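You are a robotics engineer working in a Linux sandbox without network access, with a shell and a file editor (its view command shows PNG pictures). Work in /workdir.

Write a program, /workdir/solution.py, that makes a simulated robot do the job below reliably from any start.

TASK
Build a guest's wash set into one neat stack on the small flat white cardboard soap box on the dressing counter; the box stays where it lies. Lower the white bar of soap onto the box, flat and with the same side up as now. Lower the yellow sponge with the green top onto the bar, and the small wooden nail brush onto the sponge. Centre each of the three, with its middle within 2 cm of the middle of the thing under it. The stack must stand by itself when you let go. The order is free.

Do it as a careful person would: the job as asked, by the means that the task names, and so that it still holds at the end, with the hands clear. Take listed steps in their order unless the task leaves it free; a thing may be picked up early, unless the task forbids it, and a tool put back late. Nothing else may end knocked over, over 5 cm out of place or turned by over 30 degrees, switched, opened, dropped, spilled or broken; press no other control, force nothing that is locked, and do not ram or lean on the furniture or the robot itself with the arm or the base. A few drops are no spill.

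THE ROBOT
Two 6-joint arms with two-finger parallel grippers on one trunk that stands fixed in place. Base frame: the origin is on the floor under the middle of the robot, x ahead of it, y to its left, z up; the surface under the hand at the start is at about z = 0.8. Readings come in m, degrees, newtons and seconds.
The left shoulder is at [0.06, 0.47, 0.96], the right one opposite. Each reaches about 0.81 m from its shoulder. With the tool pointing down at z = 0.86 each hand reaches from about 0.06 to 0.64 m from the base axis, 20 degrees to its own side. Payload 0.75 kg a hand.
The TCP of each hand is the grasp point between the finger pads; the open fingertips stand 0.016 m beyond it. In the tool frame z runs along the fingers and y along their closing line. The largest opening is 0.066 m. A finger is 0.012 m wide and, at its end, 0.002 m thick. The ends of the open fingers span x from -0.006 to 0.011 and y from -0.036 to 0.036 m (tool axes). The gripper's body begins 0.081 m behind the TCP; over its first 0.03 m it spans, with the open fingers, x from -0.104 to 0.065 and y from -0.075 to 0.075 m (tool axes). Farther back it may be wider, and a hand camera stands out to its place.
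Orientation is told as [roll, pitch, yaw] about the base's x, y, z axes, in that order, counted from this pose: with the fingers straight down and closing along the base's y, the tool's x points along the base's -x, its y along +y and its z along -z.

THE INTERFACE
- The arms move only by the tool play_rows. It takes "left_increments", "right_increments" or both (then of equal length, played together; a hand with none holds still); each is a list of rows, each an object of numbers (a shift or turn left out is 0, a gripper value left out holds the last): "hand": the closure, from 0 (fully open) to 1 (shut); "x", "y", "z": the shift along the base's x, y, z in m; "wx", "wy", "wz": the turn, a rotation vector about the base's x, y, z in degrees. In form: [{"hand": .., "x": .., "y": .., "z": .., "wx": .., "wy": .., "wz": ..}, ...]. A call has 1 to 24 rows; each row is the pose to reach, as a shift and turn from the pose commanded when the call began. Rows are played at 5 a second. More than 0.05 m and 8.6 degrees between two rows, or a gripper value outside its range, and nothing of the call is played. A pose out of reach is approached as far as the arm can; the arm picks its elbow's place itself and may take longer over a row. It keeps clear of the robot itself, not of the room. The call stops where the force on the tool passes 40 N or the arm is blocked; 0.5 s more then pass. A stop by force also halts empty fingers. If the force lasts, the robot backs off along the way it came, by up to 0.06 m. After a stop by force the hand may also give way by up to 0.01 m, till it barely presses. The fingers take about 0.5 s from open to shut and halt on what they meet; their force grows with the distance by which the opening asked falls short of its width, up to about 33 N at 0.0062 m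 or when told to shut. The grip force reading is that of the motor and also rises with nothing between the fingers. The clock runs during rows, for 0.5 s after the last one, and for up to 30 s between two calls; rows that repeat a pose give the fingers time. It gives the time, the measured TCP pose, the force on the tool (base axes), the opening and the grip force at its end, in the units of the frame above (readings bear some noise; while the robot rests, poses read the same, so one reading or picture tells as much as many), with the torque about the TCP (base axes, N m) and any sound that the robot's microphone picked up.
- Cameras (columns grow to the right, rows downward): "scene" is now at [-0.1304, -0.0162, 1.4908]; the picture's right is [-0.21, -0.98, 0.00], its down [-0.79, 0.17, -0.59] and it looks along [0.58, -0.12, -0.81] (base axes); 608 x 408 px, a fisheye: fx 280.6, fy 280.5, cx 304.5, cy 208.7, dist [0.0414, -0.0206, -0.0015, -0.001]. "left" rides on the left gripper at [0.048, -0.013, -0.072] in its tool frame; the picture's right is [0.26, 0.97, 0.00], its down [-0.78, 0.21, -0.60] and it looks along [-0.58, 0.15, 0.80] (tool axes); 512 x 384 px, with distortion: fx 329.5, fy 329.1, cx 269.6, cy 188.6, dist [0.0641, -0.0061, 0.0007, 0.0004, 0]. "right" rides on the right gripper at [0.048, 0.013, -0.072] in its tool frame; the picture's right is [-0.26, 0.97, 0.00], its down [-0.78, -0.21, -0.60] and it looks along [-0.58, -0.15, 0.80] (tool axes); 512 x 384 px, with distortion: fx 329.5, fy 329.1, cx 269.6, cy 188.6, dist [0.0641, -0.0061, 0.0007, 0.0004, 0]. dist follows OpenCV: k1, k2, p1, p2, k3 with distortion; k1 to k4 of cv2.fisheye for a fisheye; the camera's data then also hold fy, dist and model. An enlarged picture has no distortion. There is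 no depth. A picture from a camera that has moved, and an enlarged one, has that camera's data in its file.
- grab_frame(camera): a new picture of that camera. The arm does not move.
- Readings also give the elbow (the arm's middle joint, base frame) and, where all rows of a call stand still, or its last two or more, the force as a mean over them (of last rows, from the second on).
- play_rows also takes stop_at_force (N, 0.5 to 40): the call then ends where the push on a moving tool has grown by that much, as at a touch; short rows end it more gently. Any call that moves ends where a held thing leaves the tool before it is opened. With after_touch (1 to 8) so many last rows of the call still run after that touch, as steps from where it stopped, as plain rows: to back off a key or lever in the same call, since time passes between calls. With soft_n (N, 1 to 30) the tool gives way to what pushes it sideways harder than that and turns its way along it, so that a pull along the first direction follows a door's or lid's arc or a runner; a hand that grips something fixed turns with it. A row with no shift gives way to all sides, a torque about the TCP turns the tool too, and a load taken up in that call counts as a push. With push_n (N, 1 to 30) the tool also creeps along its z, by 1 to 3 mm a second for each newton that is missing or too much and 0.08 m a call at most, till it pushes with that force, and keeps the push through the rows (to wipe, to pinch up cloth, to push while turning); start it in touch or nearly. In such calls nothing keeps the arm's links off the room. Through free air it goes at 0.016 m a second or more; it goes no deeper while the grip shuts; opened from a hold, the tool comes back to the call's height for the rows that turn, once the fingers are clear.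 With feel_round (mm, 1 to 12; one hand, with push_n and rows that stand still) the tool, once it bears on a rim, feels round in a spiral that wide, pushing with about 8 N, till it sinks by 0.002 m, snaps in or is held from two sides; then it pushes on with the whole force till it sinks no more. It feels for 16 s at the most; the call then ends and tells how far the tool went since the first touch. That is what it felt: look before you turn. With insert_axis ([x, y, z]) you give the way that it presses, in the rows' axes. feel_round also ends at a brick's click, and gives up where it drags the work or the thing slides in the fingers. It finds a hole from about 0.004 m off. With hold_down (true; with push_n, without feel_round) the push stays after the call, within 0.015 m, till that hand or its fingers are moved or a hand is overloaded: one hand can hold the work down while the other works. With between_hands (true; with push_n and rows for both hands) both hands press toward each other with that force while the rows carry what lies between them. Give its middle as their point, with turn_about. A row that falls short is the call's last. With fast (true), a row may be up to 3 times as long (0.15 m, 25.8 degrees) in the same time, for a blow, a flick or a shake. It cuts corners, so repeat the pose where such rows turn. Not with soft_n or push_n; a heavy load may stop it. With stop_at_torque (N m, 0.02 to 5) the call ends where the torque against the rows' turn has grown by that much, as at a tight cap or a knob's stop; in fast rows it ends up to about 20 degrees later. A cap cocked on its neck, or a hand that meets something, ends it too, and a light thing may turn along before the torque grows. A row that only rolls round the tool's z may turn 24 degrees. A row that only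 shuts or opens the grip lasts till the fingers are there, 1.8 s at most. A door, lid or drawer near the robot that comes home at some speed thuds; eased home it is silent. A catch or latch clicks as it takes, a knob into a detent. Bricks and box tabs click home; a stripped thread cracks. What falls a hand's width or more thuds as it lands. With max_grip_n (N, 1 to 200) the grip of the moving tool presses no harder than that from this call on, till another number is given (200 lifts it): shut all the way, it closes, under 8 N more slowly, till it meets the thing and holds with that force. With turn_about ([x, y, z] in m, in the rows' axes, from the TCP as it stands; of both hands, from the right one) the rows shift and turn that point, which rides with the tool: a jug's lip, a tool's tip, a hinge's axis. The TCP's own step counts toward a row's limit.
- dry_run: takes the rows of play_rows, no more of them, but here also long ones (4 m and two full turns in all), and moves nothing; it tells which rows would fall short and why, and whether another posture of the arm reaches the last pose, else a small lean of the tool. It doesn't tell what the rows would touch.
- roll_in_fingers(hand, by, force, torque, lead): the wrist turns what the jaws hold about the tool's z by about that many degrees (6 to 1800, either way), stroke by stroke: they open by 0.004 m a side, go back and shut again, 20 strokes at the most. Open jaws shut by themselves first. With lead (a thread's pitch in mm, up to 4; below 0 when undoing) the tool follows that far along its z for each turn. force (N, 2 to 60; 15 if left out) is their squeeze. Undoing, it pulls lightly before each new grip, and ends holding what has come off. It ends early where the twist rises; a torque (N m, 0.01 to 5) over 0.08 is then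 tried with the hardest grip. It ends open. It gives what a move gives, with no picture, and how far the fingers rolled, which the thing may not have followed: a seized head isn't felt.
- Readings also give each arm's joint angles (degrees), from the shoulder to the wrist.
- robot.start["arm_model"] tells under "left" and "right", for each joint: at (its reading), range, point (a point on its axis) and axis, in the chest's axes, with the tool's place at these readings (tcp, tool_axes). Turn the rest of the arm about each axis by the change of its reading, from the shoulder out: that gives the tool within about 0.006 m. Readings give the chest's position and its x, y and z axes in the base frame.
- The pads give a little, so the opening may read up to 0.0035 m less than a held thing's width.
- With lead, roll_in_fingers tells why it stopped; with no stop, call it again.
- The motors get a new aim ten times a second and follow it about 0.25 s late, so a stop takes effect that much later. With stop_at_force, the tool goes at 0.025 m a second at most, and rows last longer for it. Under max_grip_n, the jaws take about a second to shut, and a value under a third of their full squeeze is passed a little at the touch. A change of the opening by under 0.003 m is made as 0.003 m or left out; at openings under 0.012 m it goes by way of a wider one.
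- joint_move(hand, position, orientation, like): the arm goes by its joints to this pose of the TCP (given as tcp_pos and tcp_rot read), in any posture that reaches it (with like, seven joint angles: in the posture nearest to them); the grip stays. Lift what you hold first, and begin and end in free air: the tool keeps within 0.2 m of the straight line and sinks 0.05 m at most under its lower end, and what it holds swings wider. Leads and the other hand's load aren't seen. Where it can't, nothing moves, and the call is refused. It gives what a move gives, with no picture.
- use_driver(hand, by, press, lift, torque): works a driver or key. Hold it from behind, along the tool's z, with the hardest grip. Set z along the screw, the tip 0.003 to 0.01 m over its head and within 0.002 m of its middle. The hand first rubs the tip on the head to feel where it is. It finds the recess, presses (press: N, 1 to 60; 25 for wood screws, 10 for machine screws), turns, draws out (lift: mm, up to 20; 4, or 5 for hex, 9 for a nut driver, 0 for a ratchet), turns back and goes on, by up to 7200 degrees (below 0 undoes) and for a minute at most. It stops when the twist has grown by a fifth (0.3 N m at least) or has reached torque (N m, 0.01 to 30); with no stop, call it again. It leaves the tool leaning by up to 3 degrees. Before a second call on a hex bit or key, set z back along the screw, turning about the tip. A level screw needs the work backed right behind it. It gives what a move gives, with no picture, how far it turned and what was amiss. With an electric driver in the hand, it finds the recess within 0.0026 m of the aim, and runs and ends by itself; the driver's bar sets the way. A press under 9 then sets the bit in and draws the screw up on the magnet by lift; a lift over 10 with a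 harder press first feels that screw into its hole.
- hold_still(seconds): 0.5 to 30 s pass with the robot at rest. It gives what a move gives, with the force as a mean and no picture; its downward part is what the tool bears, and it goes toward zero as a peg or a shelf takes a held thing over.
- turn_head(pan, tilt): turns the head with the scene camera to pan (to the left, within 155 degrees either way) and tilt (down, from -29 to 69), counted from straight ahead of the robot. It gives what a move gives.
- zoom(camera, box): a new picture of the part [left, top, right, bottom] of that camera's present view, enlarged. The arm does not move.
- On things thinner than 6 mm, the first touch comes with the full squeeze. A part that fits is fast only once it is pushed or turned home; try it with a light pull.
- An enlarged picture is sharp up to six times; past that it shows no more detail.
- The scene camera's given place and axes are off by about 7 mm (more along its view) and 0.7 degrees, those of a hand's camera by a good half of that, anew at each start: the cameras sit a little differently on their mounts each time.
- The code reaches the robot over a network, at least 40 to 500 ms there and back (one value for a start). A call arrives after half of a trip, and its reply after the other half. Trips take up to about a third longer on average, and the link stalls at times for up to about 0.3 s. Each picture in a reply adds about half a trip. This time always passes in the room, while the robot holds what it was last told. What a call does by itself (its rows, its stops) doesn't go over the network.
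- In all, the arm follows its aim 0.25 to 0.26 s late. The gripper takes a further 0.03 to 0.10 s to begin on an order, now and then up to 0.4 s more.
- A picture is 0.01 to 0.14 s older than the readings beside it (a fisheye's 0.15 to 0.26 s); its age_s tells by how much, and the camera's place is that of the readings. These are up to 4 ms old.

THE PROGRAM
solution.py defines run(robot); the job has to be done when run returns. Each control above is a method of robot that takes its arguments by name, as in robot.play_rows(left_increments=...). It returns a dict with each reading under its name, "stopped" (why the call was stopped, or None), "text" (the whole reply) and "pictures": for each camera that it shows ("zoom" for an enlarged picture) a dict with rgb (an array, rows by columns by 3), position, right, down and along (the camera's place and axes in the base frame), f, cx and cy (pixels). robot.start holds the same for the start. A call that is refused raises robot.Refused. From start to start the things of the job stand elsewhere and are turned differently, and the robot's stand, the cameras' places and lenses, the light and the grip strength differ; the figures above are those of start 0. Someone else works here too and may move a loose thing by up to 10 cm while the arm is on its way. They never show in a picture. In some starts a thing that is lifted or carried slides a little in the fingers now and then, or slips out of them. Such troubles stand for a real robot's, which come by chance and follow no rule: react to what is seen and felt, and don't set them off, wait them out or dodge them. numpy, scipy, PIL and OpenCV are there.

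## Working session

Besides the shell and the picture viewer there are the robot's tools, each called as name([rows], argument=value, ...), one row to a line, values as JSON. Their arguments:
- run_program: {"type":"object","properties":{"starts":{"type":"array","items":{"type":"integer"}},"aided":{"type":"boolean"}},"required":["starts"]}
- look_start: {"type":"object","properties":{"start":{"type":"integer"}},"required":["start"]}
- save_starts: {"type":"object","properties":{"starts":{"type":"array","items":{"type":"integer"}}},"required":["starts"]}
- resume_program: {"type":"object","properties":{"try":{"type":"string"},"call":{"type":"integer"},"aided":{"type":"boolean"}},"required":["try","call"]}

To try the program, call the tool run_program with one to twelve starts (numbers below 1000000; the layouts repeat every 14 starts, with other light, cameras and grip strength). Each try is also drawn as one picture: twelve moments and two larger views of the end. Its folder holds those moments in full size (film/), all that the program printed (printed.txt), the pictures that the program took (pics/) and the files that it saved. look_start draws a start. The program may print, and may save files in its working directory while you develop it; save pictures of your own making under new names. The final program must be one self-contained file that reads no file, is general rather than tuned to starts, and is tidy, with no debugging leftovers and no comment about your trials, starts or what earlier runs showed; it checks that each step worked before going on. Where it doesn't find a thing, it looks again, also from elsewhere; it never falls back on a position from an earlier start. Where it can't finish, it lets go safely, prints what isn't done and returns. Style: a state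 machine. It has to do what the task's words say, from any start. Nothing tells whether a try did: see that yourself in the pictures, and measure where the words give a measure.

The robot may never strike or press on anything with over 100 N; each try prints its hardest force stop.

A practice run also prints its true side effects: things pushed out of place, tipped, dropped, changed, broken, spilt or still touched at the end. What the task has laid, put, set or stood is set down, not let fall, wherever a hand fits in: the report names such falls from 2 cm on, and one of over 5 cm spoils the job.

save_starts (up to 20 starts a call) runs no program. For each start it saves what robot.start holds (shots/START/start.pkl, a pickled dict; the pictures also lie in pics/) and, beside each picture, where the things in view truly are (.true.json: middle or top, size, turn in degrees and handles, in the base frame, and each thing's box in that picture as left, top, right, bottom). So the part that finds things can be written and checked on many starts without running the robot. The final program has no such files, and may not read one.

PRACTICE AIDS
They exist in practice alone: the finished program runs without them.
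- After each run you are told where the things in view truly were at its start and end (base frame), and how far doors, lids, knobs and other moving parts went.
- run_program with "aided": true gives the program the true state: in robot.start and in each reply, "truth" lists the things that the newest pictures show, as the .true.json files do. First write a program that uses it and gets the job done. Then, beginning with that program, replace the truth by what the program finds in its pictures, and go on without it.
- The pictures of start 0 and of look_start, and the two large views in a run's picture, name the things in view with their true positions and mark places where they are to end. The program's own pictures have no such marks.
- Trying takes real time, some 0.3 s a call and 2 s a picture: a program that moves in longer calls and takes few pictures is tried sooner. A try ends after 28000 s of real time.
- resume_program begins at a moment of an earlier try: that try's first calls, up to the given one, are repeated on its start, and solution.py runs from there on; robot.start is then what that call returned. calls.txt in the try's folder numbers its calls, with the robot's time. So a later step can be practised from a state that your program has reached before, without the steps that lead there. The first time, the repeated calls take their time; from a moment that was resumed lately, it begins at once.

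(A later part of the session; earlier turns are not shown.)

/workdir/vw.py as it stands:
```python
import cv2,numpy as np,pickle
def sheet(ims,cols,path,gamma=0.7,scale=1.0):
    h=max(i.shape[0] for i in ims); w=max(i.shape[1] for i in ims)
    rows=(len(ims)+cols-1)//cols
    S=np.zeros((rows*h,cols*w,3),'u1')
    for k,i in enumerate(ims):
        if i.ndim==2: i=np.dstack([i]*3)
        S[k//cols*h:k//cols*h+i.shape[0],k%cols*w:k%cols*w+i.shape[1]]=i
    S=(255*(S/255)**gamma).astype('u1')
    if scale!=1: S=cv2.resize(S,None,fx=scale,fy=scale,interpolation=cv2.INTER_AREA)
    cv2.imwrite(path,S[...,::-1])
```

View /workdir/v/b.png

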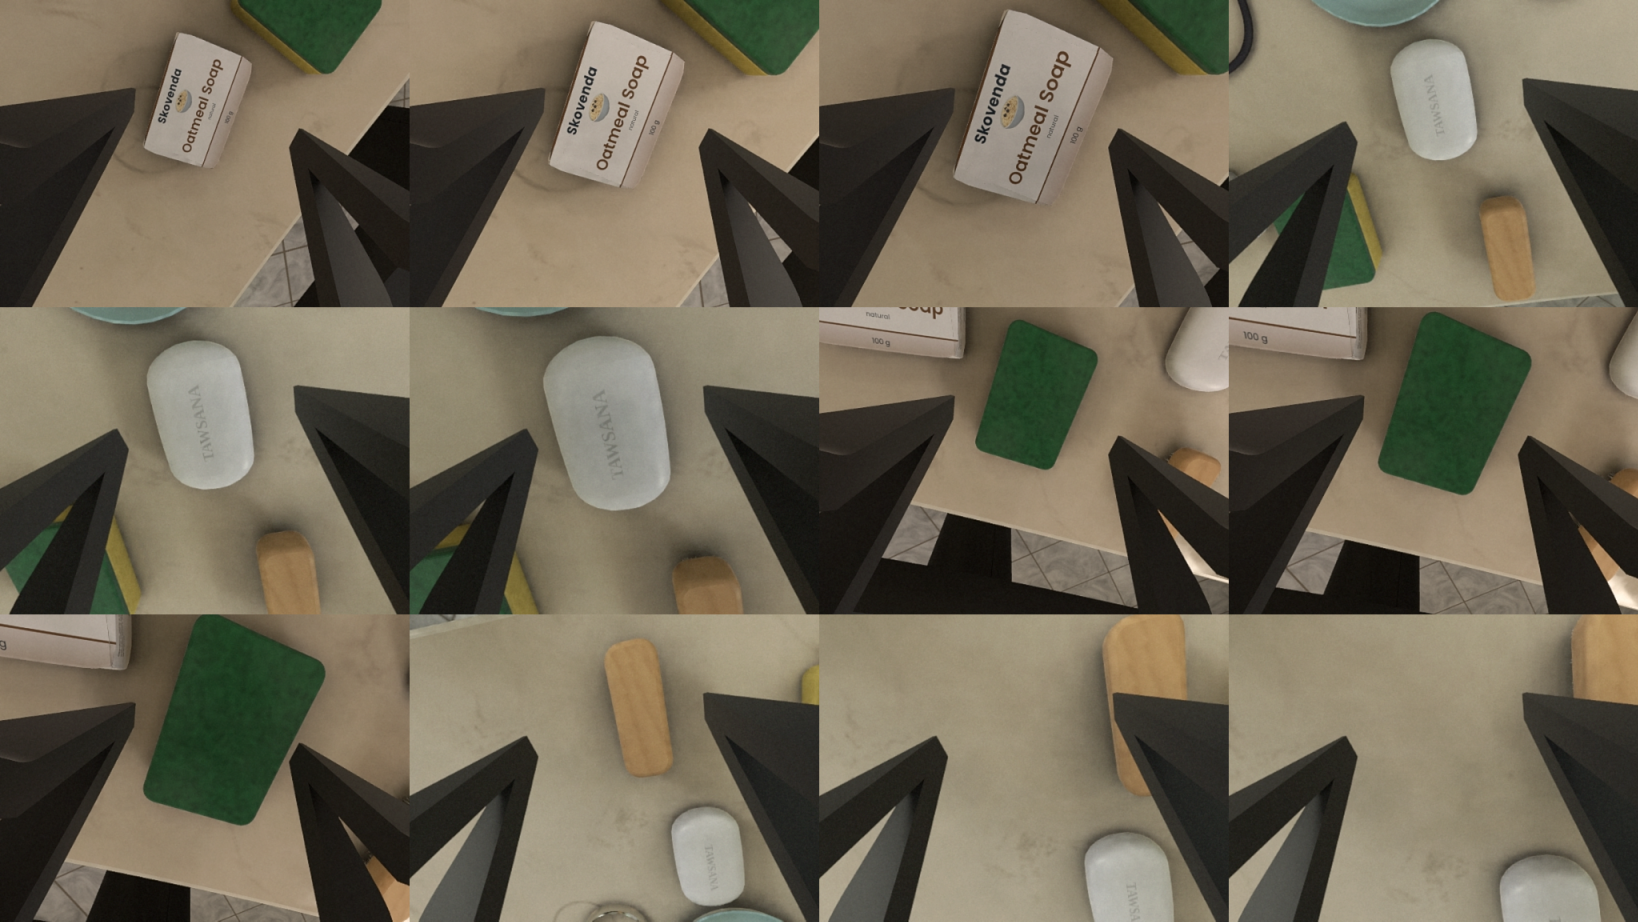

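run_program(starts=[1,2,4,5,6,7,23,25,26,27], aided=true)

```text
start 1: the program ran to its end; ended at 63 s after 47 calls; force stops 0; side effects: none; picture: runs/006_start1/film.png
truly, at the start (base frame, m): bar of soap middle [0.402, -0.04, 0.815], turned 0.0 degrees; soap box middle [0.489, 0.145, 0.817], turned 80.0 degrees; sponge middle [0.32, 0.25, 0.816]; nail brush middle [0.435, -0.107, 0.817], turned 0.0 degrees; powder brush middle [0.65, 0.39, 0.873], turned -90.0 degrees; top middle drawer middle [0.492, 0.28, 0.667], slid to 0.0 (shut 0.0, open 0.41); plum hair dryer middle [0.687, 0.227, 0.833], turned -90.0 degrees; silver bangle middle [0.585, -0.135, 0.806], turned -90.0 degrees; gold ring middle [0.62, -0.02, 0.807], turned -90.0 degrees; trinket dish middle [0.62, -0.02, 0.809], turned -90.0 degrees; wide counter drawer middle [0.491, -0.19, 0.685], slid to 0.0 (shut 0.0, open 0.41)
truly, at the end (base frame, m): bar of soap middle [0.349, -0.052, 0.815], turned 1.0 degrees; soap box middle [0.489, 0.145, 0.817], turned 80.0 degrees; sponge middle [0.32, 0.25, 0.816]; nail brush middle [0.435, -0.107, 0.817], turned 0.0 degrees; lid middle [0.625, -0.425, 0.848], turned -80.0 degrees; powder brush middle [0.65, 0.39, 0.873], turned -90.0 degrees; body butter jar middle [0.625, -0.425, 0.825], turned -80.0 degrees; pink hair roller middle [0.62, -0.55, 0.834], turned -90.0 degrees; toothbrush head middle [0.714, -0.395, 0.992], turned -90.0 degrees; toothbrush button middle [0.7, -0.395, 0.904], slid to -0.0 (shut 0.0, open 0.002); top middle drawer middle [0.492, 0.28, 0.667], slid to 0.0 (shut 0.0, open 0.41); comb middle [0.64, -0.265, 0.802], turned -52.0 degrees; electric toothbrush middle [0.715, -0.395, 0.884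], turned -90.0 degrees
truly, parts that move: top middle drawer slides from 0 (shut) to 410 (open) mm: 0 at the start, 0 to 0 on the way, 0 at the end; wide counter drawer slides from 0 (shut) to 410 (open) mm: 0 at the start, 0 to 0 on the way, 0 at the end; toothbrush button slides from 0 (shut) to 2 (open) mm: -0 at the start, -0 to -0 on the way, -0 at the end; dryer switch slides from 0 (shut) to 14 (open) mm: -0 at the start, -0 to -0 on the way, -0 at the end; cleaner start key slides from 0 (shut) to 2 (open) mm: -0 at the start, -0 to -0 on the way, -0 at the end; jewelry cleaner lid turns from 0 (shut) to 104 (open) degrees: -0 at the start, -0 to -0 on the way, -0 at the end
box left 80.0 20 0.519
soap right 180.0 20 0.518
sponge left 0.0 20 0.406
brush right 180.0 20 0.484

start 2: the program ran to its end; ended at 69 s after 47 calls; force stops 0; side effects: none; picture: runs/006_start2/film.png
truly, at the start (base frame, m): bar of soap middle [0.404, -0.082, 0.815], turned 0.0 degrees; soap box middle [0.486, 0.136, 0.817], turned 104.0 degrees; sponge middle [0.326, 0.235, 0.816]; nail brush middle [0.416, -0.015, 0.817], turned 0.0 degrees; silver bangle middle [0.585, -0.135, 0.806], turned -90.0 degrees; gold ring middle [0.62, -0.02, 0.807], turned -90.0 degrees; trinket dish middle [0.62, -0.02, 0.809], turned -90.0 degrees; dryer switch middle [0.652, 0.171, 0.847], slid to -0.0 (shut 0.0, open 0.014); wide counter drawer middle [0.491, -0.19, 0.685], slid to 0.0 (shut 0.0, open 0.41); powder brush middle [0.65, 0.39, 0.873], turned -90.0 degrees; top middle drawer middle [0.492, 0.28, 0.667], slid to 0.0 (shut 0.0, open 0.41); comb middle [0.64, -0.265, 0.802], turned -52.0 degrees; plum hair dryer middle [0.687, 0.227, 0.833], turned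 -90.0 degrees
truly, at the end (base frame, m): bar of soap middle [0.404, -0.082, 0.815], turned 0.0 degrees; soap box middle [0.486, 0.136, 0.817], turned 104.0 degrees; sponge middle [0.326, 0.235, 0.816]; nail brush middle [0.416, -0.015, 0.817], turned 0.0 degrees; lid middle [0.625, -0.425, 0.848], turned -80.0 degrees; powder brush middle [0.65, 0.39, 0.873], turned -90.0 degrees; body butter jar middle [0.625, -0.425, 0.825], turned -80.0 degrees; pink hair roller middle [0.62, -0.55, 0.834], turned -90.0 degrees; toothbrush head middle [0.714, -0.395, 0.992], turned -90.0 degrees; toothbrush button middle [0.7, -0.395, 0.904], slid to -0.0 (shut 0.0, open 0.002); top middle drawer middle [0.492, 0.28, 0.667], slid to 0.0 (shut 0.0, open 0.41); comb middle [0.64, -0.265, 0.802], turned -52.0 degrees; electric toothbrush middle [0.715, -0.395, 0.884], turned -90.0 degrees
truly, parts that move: dryer switch slides from 0 (shut) to 14 (open) mm: -0 at the start, -0 to -0 on the way, -0 at the end; wide counter drawer slides from 0 (shut) to 410 (open) mm: 0 at the start, 0 to 0 on the way, 0 at the end; top middle drawer slides from 0 (shut) to 410 (open) mm: 0 at the start, 0 to 0 on the way, 0 at the end; toothbrush button slides from 0 (shut) to 2 (open) mm: -0 at the start, -0 to -0 on the way, -0 at the end; cleaner start key slides from 0 (shut) to 2 (open) mm: -0 at the start, -0 to -0 on the way, -0 at the end; jewelry cleaner lid turns from 0 (shut) to 104 (open) degrees: -0 at the start, -0 to -0 on the way, -0 at the end
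box left 104.0 20 0.498
soap right 180.0 20 0.485
sponge left 0.0 20 0.419
brush right 180.0 20 0.546

start 4: the program ran to its end; ended at 87 s after 50 calls; force stops 0; side effects: none; picture: runs/006_start4/film.png
truly, at the start (base frame, m): bar of soap middle [0.518, 0.018, 0.815], turned 0.0 degrees; soap box middle [0.507, 0.116, 0.817], turned 149.0 degrees; sponge middle [0.467, 0.239, 0.816]; nail brush middle [0.416, -0.106, 0.817], turned 0.0 degrees; silver bangle middle [0.635, -0.135, 0.806], turned -90.0 degrees; wide counter drawer middle [0.541, -0.19, 0.685], slid to 0.0 (shut 0.0, open 0.41); gold ring middle [0.67, -0.02, 0.807], turned -90.0 degrees; trinket dish middle [0.67, -0.02, 0.809], turned -90.0 degrees; powder brush middle [0.7, 0.39, 0.873], turned -90.0 degrees; dryer switch middle [0.702, 0.171, 0.847], slid to -0.0 (shut 0.0, open 0.014); top middle drawer middle [0.542, 0.28, 0.667], slid to 0.0 (shut 0.0, open 0.41); comb middle [0.69, -0.265, 0.802], turned -52.0 degrees
truly, at the end (base frame, m): bar of soap middle [0.455, 0.021, 0.815], turned -1.0 degrees; soap box middle [0.507, 0.116, 0.817], turned 149.0 degrees; sponge middle [0.467, 0.239, 0.816]; nail brush middle [0.416, -0.106, 0.817], turned 0.0 degrees; lid middle [0.675, -0.425, 0.848], turned -80.0 degrees; powder brush middle [0.7, 0.39, 0.873], turned -90.0 degrees; body butter jar middle [0.675, -0.425, 0.825], turned -80.0 degrees; pink hair roller middle [0.67, -0.55, 0.834], turned -90.0 degrees
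truly, parts that move: wide counter drawer slides from 0 (shut) to 410 (open) mm: 0 at the start, 0 to 0 on the way, 0 at the end; dryer switch slides from 0 (shut) to 14 (open) mm: -0 at the start, -0 to -0 on the way, -0 at the end; top middle drawer slides from 0 (shut) to 410 (open) mm: 0 at the start, 0 to 0 on the way, 0 at the end; cleaner start key slides from 0 (shut) to 2 (open) mm: -0 at the start, -0 to -0 on the way, -0 at the end; jewelry cleaner lid turns from 0 (shut) to 104 (open) degrees: -0 at the start, -0 to -0 on the way, -0 at the end; second middle drawer slides from 0 (shut) to 410 (open) mm: 0 at the start, 0 to 0 on the way, 0 at the end; toothbrush button slides from 0 (shut) to 2 (open) mm: -0 at the start, -0 to -0 on the way, -0 at the end
box left 329.0 0 0.58
soap left 180.0 35 0.572
sponge left 0.0 20 0.537
brush right 180.0 20 0.473

start 5: the program ran to its end; ended at 76 s after 49 calls; force stops 0; side effects: none; picture: runs/006_start5/film.png
truly, at the start (base frame, m): bar of soap middle [0.437, -0.055, 0.815], turned 0.0 degrees; soap box middle [0.497, 0.147, 0.817], turned 102.0 degrees; sponge middle [0.361, 0.099, 0.816]; nail brush middle [0.368, 0.029, 0.817], turned 0.0 degrees; silver bangle middle [0.585, -0.135, 0.806], turned -90.0 degrees; gold ring middle [0.62, -0.02, 0.807], turned -90.0 degrees; trinket dish middle [0.62, -0.02, 0.809], turned -90.0 degrees; wide counter drawer middle [0.491, -0.19, 0.685], slid to 0.0 (shut 0.0, open 0.41); comb middle [0.64, -0.265, 0.802], turned -52.0 degrees; dryer switch middle [0.652, 0.171, 0.847], slid to -0.0 (shut 0.0, open 0.014)
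truly, at the end (base frame, m): bar of soap middle [0.359, -0.087, 0.815], turned 2.0 degrees; soap box middle [0.497, 0.147, 0.817], turned 102.0 degrees; sponge middle [0.361, 0.099, 0.816]; nail brush middle [0.368, 0.029, 0.817], turned 0.0 degrees; lid middle [0.625, -0.425, 0.848], turned -80.0 degrees; powder brush middle [0.65, 0.39, 0.873], turned -90.0 degrees; body butter jar middle [0.625, -0.425, 0.825], turned -80.0 degrees; pink hair roller middle [0.62, -0.55, 0.834], turned -90.0 degrees; toothbrush head middle [0.714, -0.395, 0.992], turned -90.0 degrees; top middle drawer middle [0.492, 0.28, 0.667], slid to 0.0 (shut 0.0, open 0.41); comb middle [0.64, -0.265, 0.802], turned -52.0 degrees
truly, parts that move: wide counter drawer slides from 0 (shut) to 410 (open) mm: 0 at the start, 0 to 0 on the way, 0 at the end; dryer switch slides from 0 (shut) to 14 (open) mm: -0 at the start, -0 to -0 on the way, -0 at the end; top middle drawer slides from 0 (shut) to 410 (open) mm: 0 at the start, 0 to 0 on the way, 0 at the end; toothbrush button slides from 0 (shut) to 2 (open) mm: -0 at the start, -0 to -0 on the way, -0 at the end; cleaner start key slides from 0 (shut) to 2 (open) mm: -0 at the start, -0 to -0 on the way, -0 at the end; jewelry cleaner lid turns from 0 (shut) to 104 (open) degrees: -0 at the start, -0 to -0 on the way, -0 at the end
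box left 102.0 20 0.503
soap right 180.0 20 0.525
sponge left 0.0 20 0.532
brush left 180.0 20 0.51

start 6: the program ran to its end; ended at 76 s after 49 calls; force stops 0; side effects: none; picture: runs/006_start6/film.png
truly, at the start (base frame, m): bar of soap middle [0.448, -0.116, 0.815], turned 0.0 degrees; soap box middle [0.478, 0.097, 0.817], turned 5.0 degrees; sponge middle [0.358, 0.15, 0.816]; nail brush middle [0.34, -0.056, 0.817], turned 0.0 degrees; dryer switch middle [0.652, 0.171, 0.847], slid to -0.0 (shut 0.0, open 0.014); silver bangle middle [0.585, -0.135, 0.806], turned -90.0 degrees; gold ring middle [0.62, -0.02, 0.807], turned -90.0 degrees; trinket dish middle [0.62, -0.02, 0.809], turned -90.0 degrees; top middle drawer middle [0.492, 0.28, 0.667], slid to 0.0 (shut 0.0, open 0.41); wide counter drawer middle [0.491, -0.19, 0.685], slid to 0.0 (shut 0.0, open 0.41); comb middle [0.64, -0.265, 0.802], turned -52.0 degrees; powder brush middle [0.65, 0.39, 0.873], turned -90.0 degrees; plum hair dryer middle [0.687, 0.227, 0.833], turned -90.0 degrees
truly, at the end (base frame, m): bar of soap middle [0.448, -0.116, 0.815], turned 0.0 degrees; soap box middle [0.478, 0.097, 0.817], turned 5.0 degrees; sponge middle [0.358, 0.15, 0.816]; nail brush middle [0.34, -0.056, 0.817], turned 0.0 degrees; lid middle [0.625, -0.425, 0.848], turned -80.0 degrees; powder brush middle [0.65, 0.39, 0.873], turned -90.0 degrees; body butter jar middle [0.625, -0.425, 0.825], turned -80.0 degrees; pink hair roller middle [0.62, -0.55, 0.834], turned -90.0 degrees; toothbrush head middle [0.714, -0.395, 0.992], turned -90.0 degrees; pink hair roller middle [0.605, -0.615, 0.834], turned -90.0 degrees; toothbrush button middle [0.7, -0.395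, 0.904], slid to -0.0 (shut 0.0, open 0.002); comb middle [0.64, -0.265, 0.802], turned -52.0 degrees; top middle drawer middle [0.492, 0.28, 0.667], slid to 0.0 (shut 0.0, open 0.41)
truly, parts that move: dryer switch slides from 0 (shut) to 14 (open) mm: -0 at the start, -0 to -0 on the way, -0 at the end; top middle drawer slides from 0 (shut) to 410 (open) mm: 0 at the start, 0 to 0 on the way, 0 at the end; wide counter drawer slides from 0 (shut) to 410 (open) mm: 0 at the start, 0 to 0 on the way, 0 at the end; toothbrush button slides from 0 (shut) to 2 (open) mm: -0 at the start, -0 to -0 on the way, -0 at the end; cleaner start key slides from 0 (shut) to 2 (open) mm: -0 at the start, -0 to -0 on the way, -0 at the end
box left 185.0 20 0.524
soap right 180.0 20 0.486
sponge left 0.0 20 0.495
brush right 0.0 20 0.549

start 7: the program ran to its end; ended at 90 s after 52 calls; force stops 0; side effects: none; picture: runs/006_start7/film.png
truly, at the start (base frame, m): bar of soap middle [0.498, 0.005, 0.815], turned 0.0 degrees; soap box middle [0.416, 0.115, 0.817], turned 166.0 degrees; sponge middle [0.429, 0.208, 0.816]; nail brush middle [0.321, 0.028, 0.817], turned 0.0 degrees; silver bangle middle [0.585, -0.135, 0.806], turned -90.0 degrees; gold ring middle [0.62, -0.02, 0.807], turned -90.0 degrees; trinket dish middle [0.62, -0.02, 0.809], turned -90.0 degrees; wide counter drawer middle [0.491, -0.19, 0.685], slid to 0.0 (shut 0.0, open 0.41); comb middle [0.64, -0.265, 0.802], turned -52.0 degrees; dryer switch middle [0.652, 0.171, 0.847], slid to -0.0 (shut 0.0, open 0.014)
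truly, at the end (base frame, m): bar of soap middle [0.498, 0.005, 0.815], turned 0.0 degrees; soap box middle [0.416, 0.115, 0.817], turned 166.0 degrees; sponge middle [0.429, 0.208, 0.816]; nail brush middle [0.321, 0.028, 0.817], turned 0.0 degrees; lid middle [0.625, -0.425, 0.848], turned -80.0 degrees; powder brush middle [0.65, 0.39, 0.873], turned -90.0 degrees; body butter jar middle [0.625, -0.425, 0.825], turned -80.0 degrees; pink hair roller middle [0.62, -0.55, 0.834], turned -90.0 degrees; pink hair roller middle [0.605, -0.615, 0.834], turned -90.0 degrees; toothbrush head middle [0.714, -0.395, 0.992], turned -90.0 degrees; toothbrush button middle [0.7, -0.395, 0.904], slid to -0.0 (shut 0.0, open 0.002); top middle drawer middle [0.492, 0.28, 0.667], slid to 0.0 (shut 0.0, open 0.41); comb middle [0.64, -0.265, 0.802], turned -52.0 degrees
truly, parts that move: wide counter drawer slides from 0 (shut) to 410 (open) mm: 0 at the start, 0 to 0 on the way, 0 at the end; dryer switch slides from 0 (shut) to 14 (open) mm: -0 at the start, -0 to -0 on the way, -0 at the end; top middle drawer slides from 0 (shut) to 410 (open) mm: 0 at the start, 0 to 0 on the way, 0 at the end; toothbrush button slides from 0 (shut) to 2 (open) mm: -0 at the start, -0 to -0 on the way, -0 at the end; cleaner start key slides from 0 (shut) to 2 (open) mm: -0 at the start, -0 to -0 on the way, -0 at the end; jewelry cleaner lid turns from 0 (shut) to 104 (open) degrees: -0 at the start, -0 to -0 on the way, -0 at the end
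box left 166.0 20 0.455
soap left 180.0 35 0.571
sponge left 0.0 20 0.518
brush left 0.0 20 0.559

start 23: the program ran to its end; ended at 71 s after 48 calls; force stops 0; side effects: none; picture: runs/006_start23/film.png
truly, at the start (base frame, m): bar of soap middle [0.486, -0.106, 0.815], turned 0.0 degrees; soap box middle [0.412, 0.07, 0.817], turned -169.0 degrees; sponge middle [0.39, 0.291, 0.816]; nail brush middle [0.361, 0.175, 0.817], turned 0.0 degrees; pink hair roller middle [0.605, -0.565, 0.834], turned -90.0 degrees; pink hair roller middle [0.62, -0.5, 0.834], turned -90.0 degrees; top right drawer middle [0.492, -0.6, 0.668], slid to 0.0 (shut 0.0, open 0.41); hand mirror middle [0.642, -0.7, 0.806], turned -48.0 degrees; powder brush middle [0.65, 0.44, 0.873], turned -90.0 degrees; dryer switch middle [0.652, 0.221, 0.847], slid to -0.0 (shut 0.0, open 0.014); roller heater switch middle [0.735, -0.624, 0.862], slid to 0.0 (shut 0.0, open 0.018); lid middle [0.625, -0.375, 0.848], turned -80.0 degrees; body butter jar middle [0.625, -0.375, 0.825], turned -80.0 degrees; top middle drawer middle [0.492, 0.33, 0.667], slid to 0.0 (shut 0.0, open 0.41); pink hair roller middle [0.791, -0.632, 0.864], turned -90.0 degrees; plum hair dryer middle [0.687, 0.277, 0.833], turned -90.0 degrees
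truly, at the end (base frame, m): bar of soap middle [0.486, -0.106, 0.815], turned 0.0 degrees; soap box middle [0.412, 0.07, 0.817], turned -169.0 degrees; sponge middle [0.39, 0.291, 0.816]; nail brush middle [0.361, 0.175, 0.817], turned 0.0 degrees; lid middle [0.625, -0.375, 0.848], turned -80.0 degrees; powder brush middle [0.65, 0.44, 0.873], turned -90.0 degrees; pink hair roller middle [0.62, -0.5, 0.834], turned -90.0 degrees; pink hair roller middle [0.605, -0.565, 0.834], turned -90.0 degrees; body butter jar middle [0.625, -0.375, 0.825], turned -80.0 degrees; toothbrush head middle [0.714, -0.345, 0.992], turned -90.0 degrees; top middle drawer middle [0.492, 0.33, 0.667], slid to 0.0 (shut 0.0, open 0.41); toothbrush button middle [0.7, -0.345, 0.904], slid to -0.0 (shut 0.0, open 0.002); dryer switch middle [0.652, 0.221, 0.847], slid to -0.0 (shut 0.0, open 0.014)
truly, parts that move: top right drawer slides from 0 (shut) to 410 (open) mm: 0 at the start, 0 to 0 on the way, 0 at the end; dryer switch slides from 0 (shut) to 14 (open) mm: -0 at the start, -0 to -0 on the way, -0 at the end; roller heater switch slides from 0 (shut) to 18 (open) mm: 0 at the start, 0 to 0 on the way, 0 at the end; top middle drawer slides from 0 (shut) to 410 (open) mm: 0 at the start, 0 to 0 on the way, 0 at the end; top end drawer slides from 0 (shut) to 410 (open) mm: 0 at the start, 0 to 0 on the way, 0 at the end; toothbrush button slides from 0 (shut) to 2 (open) mm: -0 at the start, -0 to -0 on the way, -0 at the end; wide counter drawer slides from 0 (shut) to 410 (open) mm: 0 at the start, 0 to 0 on the way, 0 at the end; cleaner start key slides from 0 (shut) to 2 (open) mm: -0 at the start, -0 to -0 on the way, -0 at the end
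box left -169.0 20 0.51
soap right 180.0 20 0.519
sponge left 0.0 20 0.446
brush left 0.0 20 0.482

start 25: the program ran to its end; ended at 77 s after 49 calls; force stops 0; side effects: none; picture: runs/006_start25/film.png
truly, at the start (base frame, m): bar of soap middle [0.399, -0.025, 0.815], turned 0.0 degrees; soap box middle [0.465, 0.119, 0.817], turned 172.0 degrees; sponge middle [0.353, 0.139, 0.816]; nail brush middle [0.475, 0.047, 0.817], turned 0.0 degrees; silver bangle middle [0.585, -0.085, 0.806], turned -90.0 degrees; gold ring middle [0.62, 0.03, 0.807], turned -90.0 degrees; wide counter drawer middle [0.491, -0.14, 0.685], slid to 0.0 (shut 0.0, open 0.41); trinket dish middle [0.62, 0.03, 0.809], turned -90.0 degrees; comb middle [0.64, -0.215, 0.802], turned -52.0 degrees; lid middle [0.625, -0.375, 0.848], turned -80.0 degrees; dryer switch middle [0.652, 0.221, 0.847], slid to -0.0 (shut 0.0, open 0.014); body butter jar middle [0.625, -0.375, 0.825], turned -80.0 degrees
truly, at the end (base frame, m): bar of soap middle [0.399, -0.025, 0.815], turned 0.0 degrees; soap box middle [0.465, 0.119, 0.817], turned 172.0 degrees; sponge middle [0.353, 0.139, 0.816]; nail brush middle [0.475, 0.047, 0.817], turned 0.0 degrees; powder brush middle [0.65, 0.44, 0.873], turned -90.0 degrees; lid middle [0.625, -0.375, 0.848], turned -80.0 degrees; pink hair roller middle [0.62, -0.5, 0.834], turned -90.0 degrees; pink hair roller middle [0.605, -0.565, 0.834], turned -90.0 degrees; body butter jar middle [0.625, -0.375, 0.825], turned -80.0 degrees; toothbrush head middle [0.714, -0.345, 0.992], turned -90.0 degrees; top middle drawer middle [0.492, 0.33, 0.667], slid to 0.0 (shut 0.0, open 0.41); toothbrush button middle [0.7, -0.345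, 0.904], slid to -0.0 (shut 0.0, open 0.002); dryer switch middle [0.652, 0.221, 0.847], slid to -0.0 (shut 0.0, open 0.014)
truly, parts that move: wide counter drawer slides from 0 (shut) to 410 (open) mm: 0 at the start, 0 to 0 on the way, 0 at the end; dryer switch slides from 0 (shut) to 14 (open) mm: -0 at the start, -0 to -0 on the way, -0 at the end; top middle drawer slides from 0 (shut) to 410 (open) mm: 0 at the start, 0 to 0 on the way, 0 at the end; toothbrush button slides from 0 (shut) to 2 (open) mm: -0 at the start, -0 to -0 on the way, -0 at the end; cleaner start key slides from 0 (shut) to 2 (open) mm: -0 at the start, -0 to -0 on the way, -0 at the end; jewelry cleaner lid turns from 0 (shut) to 104 (open) degrees: -0 at the start, -0 to -0 on the way, -0 at the end
box left 172.0 20 0.489
soap right 180.0 20 0.529
sponge left 0.0 20 0.499
brush left 180.0 20 0.555

start 26: the program ran to its end; ended at 79 s after 49 calls; force stops 0; side effects: none; picture: runs/006_start26/film.png
truly, at the start (base frame, m): bar of soap middle [0.415, 0.026, 0.815], turned 0.0 degrees; soap box middle [0.533, 0.174, 0.817], turned -120.0 degrees; sponge middle [0.408, 0.171, 0.816]; nail brush middle [0.429, -0.072, 0.817], turned 0.0 degrees; powder brush middle [0.7, 0.44, 0.873], turned -90.0 degrees; dryer switch middle [0.702, 0.221, 0.847], slid to -0.0 (shut 0.0, open 0.014); top middle drawer middle [0.542, 0.33, 0.667], slid to 0.0 (shut 0.0, open 0.41); silver bangle middle [0.635, -0.085, 0.806], turned -90.0 degrees
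truly, at the end (base frame, m): bar of soap middle [0.415, 0.026, 0.815], turned 0.0 degrees; soap box middle [0.533, 0.174, 0.817], turned -120.0 degrees; sponge middle [0.408, 0.171, 0.816]; nail brush middle [0.429, -0.072, 0.817], turned 0.0 degrees; lid middle [0.675, -0.375, 0.848], turned -80.0 degrees; pink hair roller middle [0.67, -0.5, 0.834], turned -90.0 degrees; powder brush middle [0.7, 0.44, 0.873], turned -90.0 degrees; pink hair roller middle [0.655, -0.565, 0.834], turned -90.0 degrees; body butter jar middle [0.675, -0.375, 0.825], turned -80.0 degrees
truly, parts that move: dryer switch slides from 0 (shut) to 14 (open) mm: -0 at the start, -0 to -0 on the way, -0 at the end; top middle drawer slides from 0 (shut) to 410 (open) mm: 0 at the start, 0 to 0 on the way, 0 at the end; cleaner start key slides from 0 (shut) to 2 (open) mm: -0 at the start, -0 to -0 on the way, -0 at the end; wide counter drawer slides from 0 (shut) to 410 (open) mm: 0 at the start, 0 to 0 on the way, 0 at the end; jewelry cleaner lid turns from 0 (shut) to 104 (open) degrees: -0 at the start, -0 to -0 on the way, -0 at the end; toothbrush button slides from 0 (shut) to 2 (open) mm: -0 at the start, -0 to -0 on the way, -0 at the end
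box left 60.0 20 0.567
soap left 180.0 20 0.537
sponge left 0.0 20 0.521
brush right 180.0 20 0.507

start 27: the program ran to its end; ended at 88 s after 47 calls; force stops 0; side effects: none; picture: runs/006_start27/film.png
truly, at the start (base frame, m): bar of soap middle [0.497, -0.058, 0.815], turned 0.0 degrees; soap box middle [0.478, 0.134, 0.817], turned 95.0 degrees; sponge middle [0.314, 0.242, 0.816]; nail brush middle [0.386, -0.03, 0.817], turned 0.0 degrees; pink hair roller middle [0.605, -0.615, 0.834], turned -90.0 degrees; pink hair roller middle [0.62, -0.55, 0.834], turned -90.0 degrees; top right drawer middle [0.492, -0.65, 0.668], slid to 0.0 (shut 0.0, open 0.41); dryer switch middle [0.652, 0.171, 0.847], slid to -0.0 (shut 0.0, open 0.014); hand mirror middle [0.642, -0.75, 0.806], turned -48.0 degrees; lid middle [0.625, -0.425, 0.848], turned -80.0 degrees; powder brush middle [0.65, 0.39, 0.873], turned -90.0 degrees; body butter jar middle [0.625, -0.425, 0.825], turned -80.0 degrees; roller heater switch middle [0.735, -0.674, 0.862], slid to 0.0 (shut 0.0, open 0.018); top middle drawer middle [0.492, 0.28, 0.667], slid to 0.0 (shut 0.0, open 0.41); trinket dish middle [0.62, -0.02, 0.809], turned -90.0 degrees; plum hair dryer middle [0.687, 0.227, 0.833], turned -90.0 degrees
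truly, at the end (base frame, m): bar of soap middle [0.497, -0.058, 0.815], turned 0.0 degrees; soap box middle [0.478, 0.134, 0.817], turned 95.0 degrees; sponge middle [0.314, 0.242, 0.816]; nail brush middle [0.386, -0.03, 0.817], turned 0.0 degrees; lid middle [0.625, -0.425, 0.848], turned -80.0 degrees; powder brush middle [0.65, 0.39, 0.873], turned -90.0 degrees; body butter jar middle [0.625, -0.425, 0.825], turned -80.0 degrees; pink hair roller middle [0.62, -0.55, 0.834], turned -90.0 degrees; toothbrush head middle [0.714, -0.395, 0.992], turned -90.0 degrees; comb middle [0.64, -0.265, 0.802], turned -52.0 degrees; top middle drawer middle [0.492, 0.28, 0.667], slid to 0.0 (shut 0.0, open 0.41); electric toothbrush middle [0.715, -0.395, 0.884], turned -90.0 degrees
truly, parts that move: top right drawer slides from 0 (shut) to 410 (open) mm: 0 at the start, 0 to 0 on the way, 0 at the end; dryer switch slides from 0 (shut) to 14 (open) mm: -0 at the start, -0 to -0 on the way, -0 at the end; roller heater switch slides from 0 (shut) to 18 (open) mm: 0 at the start, 0 to 0 on the way, 0 at the end; top middle drawer slides from 0 (shut) to 410 (open) mm: 0 at the start, 0 to 0 on the way, 0 at the end; toothbrush button slides from 0 (shut) to 2 (open) mm: -0 at the start, -0 to -0 on the way, -0 at the end; wide counter drawer slides from 0 (shut) to 410 (open) mm: 0 at the start, 0 to 0 on the way, 0 at the end; cleaner start key slides from 0 (shut) to 2 (open) mm: -0 at the start, -0 to -0 on the way, -0 at the end; jewelry cleaner lid turns from 0 (shut) to 104 (open) degrees: -0 at the start, -0 to -0 on the way, -0 at the end
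box left 95.0 20 0.5
soap right 180.0 20 0.561
sponge left 0.0 20 0.406
brush right 180.0 20 0.518
```

```bash
cd /workdir; cat > data.py <<'EOF'
import pickle,glob
def load():
    D={}
    for f in ['runs/005_start3/out.pkl']+sorted(glob.glob('runs/006_start*/out.pkl')):
        D[int(f.split('start')[1].split('/')[0])]=pickle.load(open(f,'rb'))
    return D
EOF
python3 -c "
from vw import *; from data import *
D=load()
sheet([D[k][0]['pic']['rgb'][60:520] for k in D],4,'v/a.png',1.0,0.75)
print({a:b for a,b in D[3][0]['pic'].items() if a!='rgb'})
"
```

```text
{'position': array([-0.123 ,  0.0059,  1.4988]), 'right': array([ 0.0697, -0.9976,  0.    ]), 'down': array([-0.7419, -0.0518, -0.6685]), 'along': array([ 0.6669,  0.0466, -0.7437]), 'f': 653.7, 'cx': 302.5, 'cy': 300.4, 'age_s': 0.177}
```

View /workdir/v/a.png

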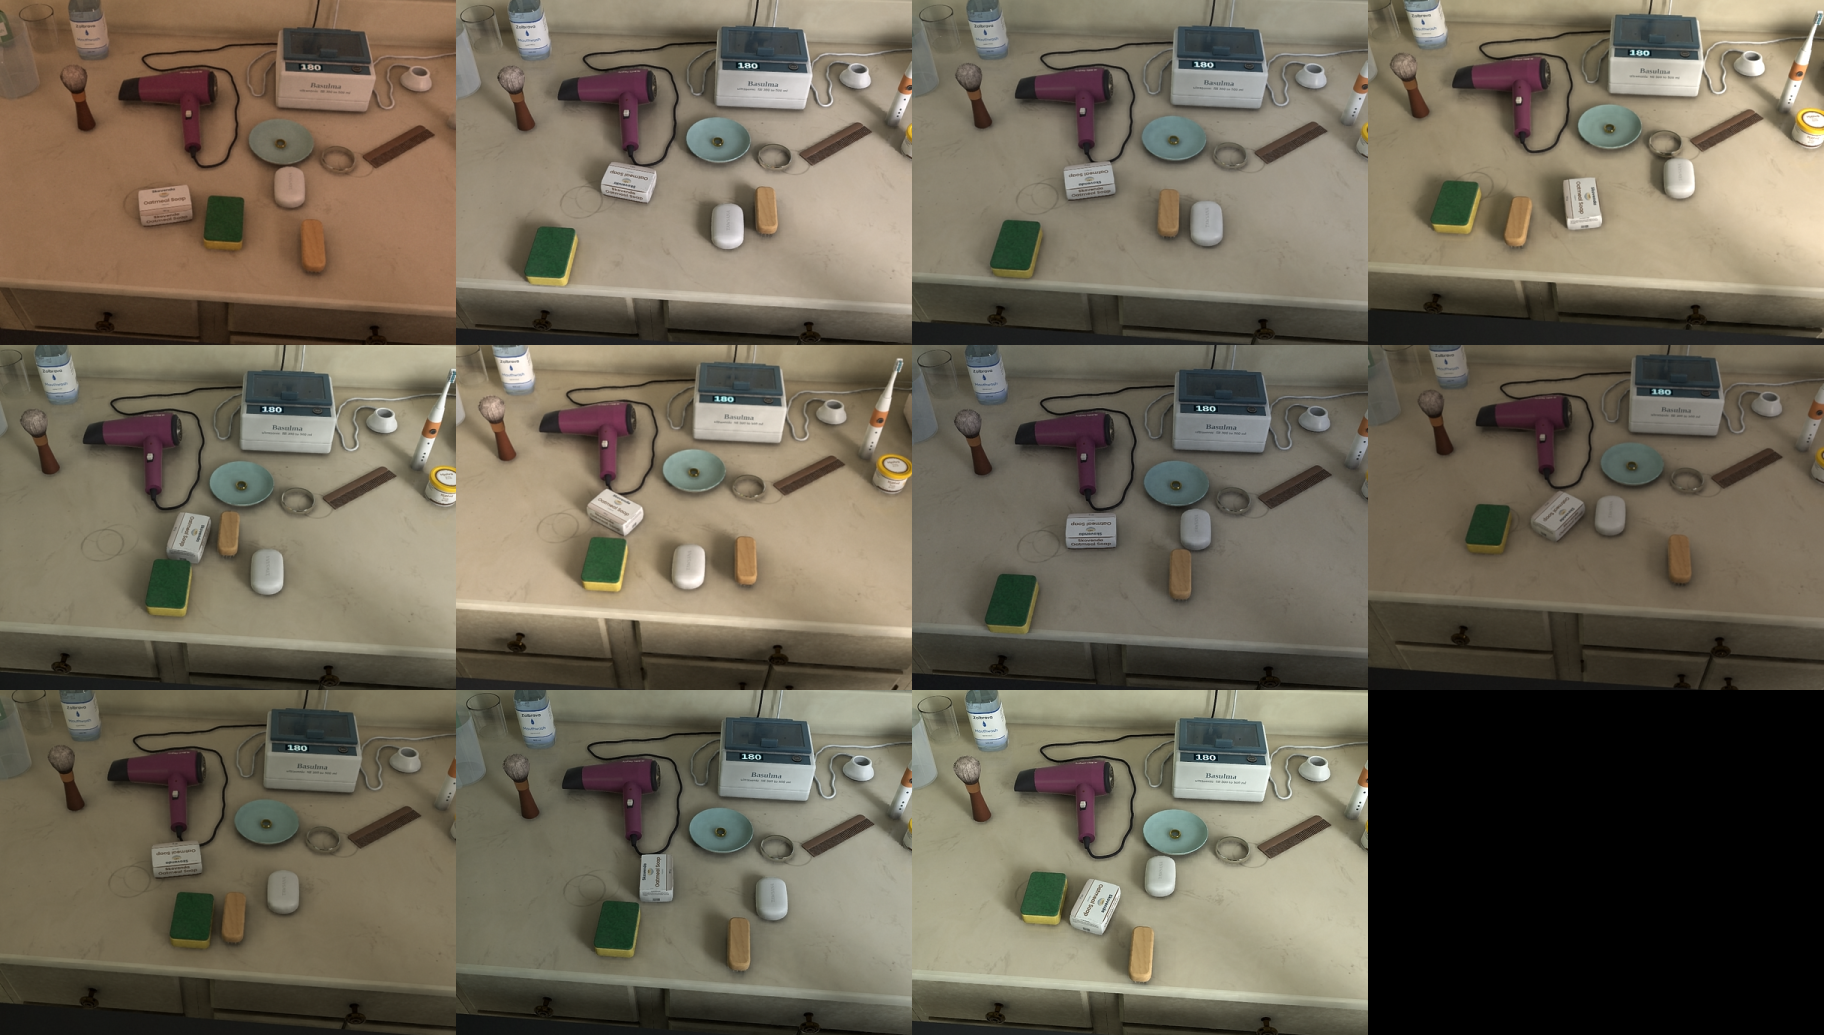

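```bash
cd /workdir; cat > col.py <<'EOF'
from vw import *; from data import *
D=load()
def feats(rgb):
    f=cv2.GaussianBlur(rgb.astype('f4'),(0,0),1.0); l=np.log(f+4)
    return np.dstack([l[...,0]-l[...,1],l[...,2]-l[...,1],l.mean(2)])
def proj(p,P):
    d=P-p['position']; z=d@p['along']; return np.array([p['cx']+p['f']*(d@p['right'])/z,p['cy']+p['f']*(d@p['down'])/z])
ims=[];
for k in D:
    e=D[k][0]; F=feats(e['pic']['rgb']); ref=np.median(F[250:420,60:540].reshape(-1,3),0); G=F-ref
    s=f'{k:3d} ref {ref.round(2)}'
    for n,(c,y) in e['truth'].items():
        u,v=proj(e['pic'],c+[0,0,.016]).astype(int); s+=f' {n} {np.median(G[v-7:v+8,u-7:u+8].reshape(-1,3),0).round(2)}'
    print(s)
    ims.append(np.clip(128+G[130:480,:512,[0,2,1]]*[600,100,600],0,255).astype('u1'))
ims=ims[:4]+ims[5:9]
for k in (3,23,26,27):
  for j in (4,7,13):
    F=feats(D[k][j]['pic']['rgb']); m=F[...,2]>3.9; ref=np.median(F[m],0)
    ims.append(np.clip(128+(F-ref)[:350,:,[0,2,1]]*[600,100,600],0,255).astype('u1'))
sheet(ims,4,'v/a.png',1,0.8)
EOF
python3 col.py
```

```text
  3 ref [ 0.28 -0.3   4.72] soap [-0.07  0.15  0.28] box [-0.07  0.14  0.3 ] sponge [-0.59 -0.29 -0.99] brush [ 0.12 -0.14 -0.13]
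  1 ref [ 0.08 -0.13  4.98] soap [-0.06  0.13  0.22] box [-0.04  0.1   0.12] sponge [-0.68 -0.3  -0.98] brush [ 0.16 -0.23 -0.08]
  2 ref [ 0.05 -0.13  4.88] soap [-0.06  0.14  0.27] box [-0.06  0.12  0.24] sponge [-0.66 -0.28 -1.01] brush [ 0.17 -0.22 -0.14]
 23 ref [ 0.09 -0.2   5.02] soap [-0.06  0.14  0.29] box [-0.06  0.14  0.26] sponge [-0.64 -0.28 -1.02] brush [ 0.17 -0.24 -0.21]
 25 ref [ 0.05 -0.19  4.84] soap [-0.06  0.13  0.2 ] box [-0.06  0.13  0.24] sponge [-0.7  -0.3  -1.02] brush [ 0.17 -0.23 -0.2 ]
 26 ref [ 0.11 -0.19  5.07] soap [-0.06  0.12  0.15] box [-0.06  0.12  0.16] sponge [-0.63 -0.27 -0.93] brush [ 0.17 -0.24 -0.23]
 27 ref [ 0.04 -0.11  4.67] soap [-0.06  0.12  0.22] box [-0.05  0.11  0.21] sponge [-0.72 -0.3  -1.01] brush [ 0.17 -0.22 -0.17]
  4 ref [ 0.11 -0.2   4.62] soap [-0.07  0.14  0.22] box [-0.07  0.13  0.2 ] sponge [-0.63 -0.27 -0.97] brush [ 0.18 -0.22 -0.16]
  5 ref [ 0.09 -0.25  4.63] soap [-0.07  0.13  0.23] box [-0.07  0.13  0.17] sponge [-0.71 -0.32 -1.04] brush [ 0.18 -0.23 -0.17]
  6 ref [ 0.02 -0.17  4.7 ] soap [-0.06  0.15  0.37] box [-0.05  0.13  0.24] sponge [-0.72 -0.31 -1.04] brush [ 0.18 -0.21 -0.07]
  7 ref [ 0.02 -0.17  5.06] soap [-0.06  0.11  0.14] box [-0.05  0.11  0.25] sponge [-0.64 -0.28 -0.97] brush [ 0.15 -0.23 -0.12]
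```

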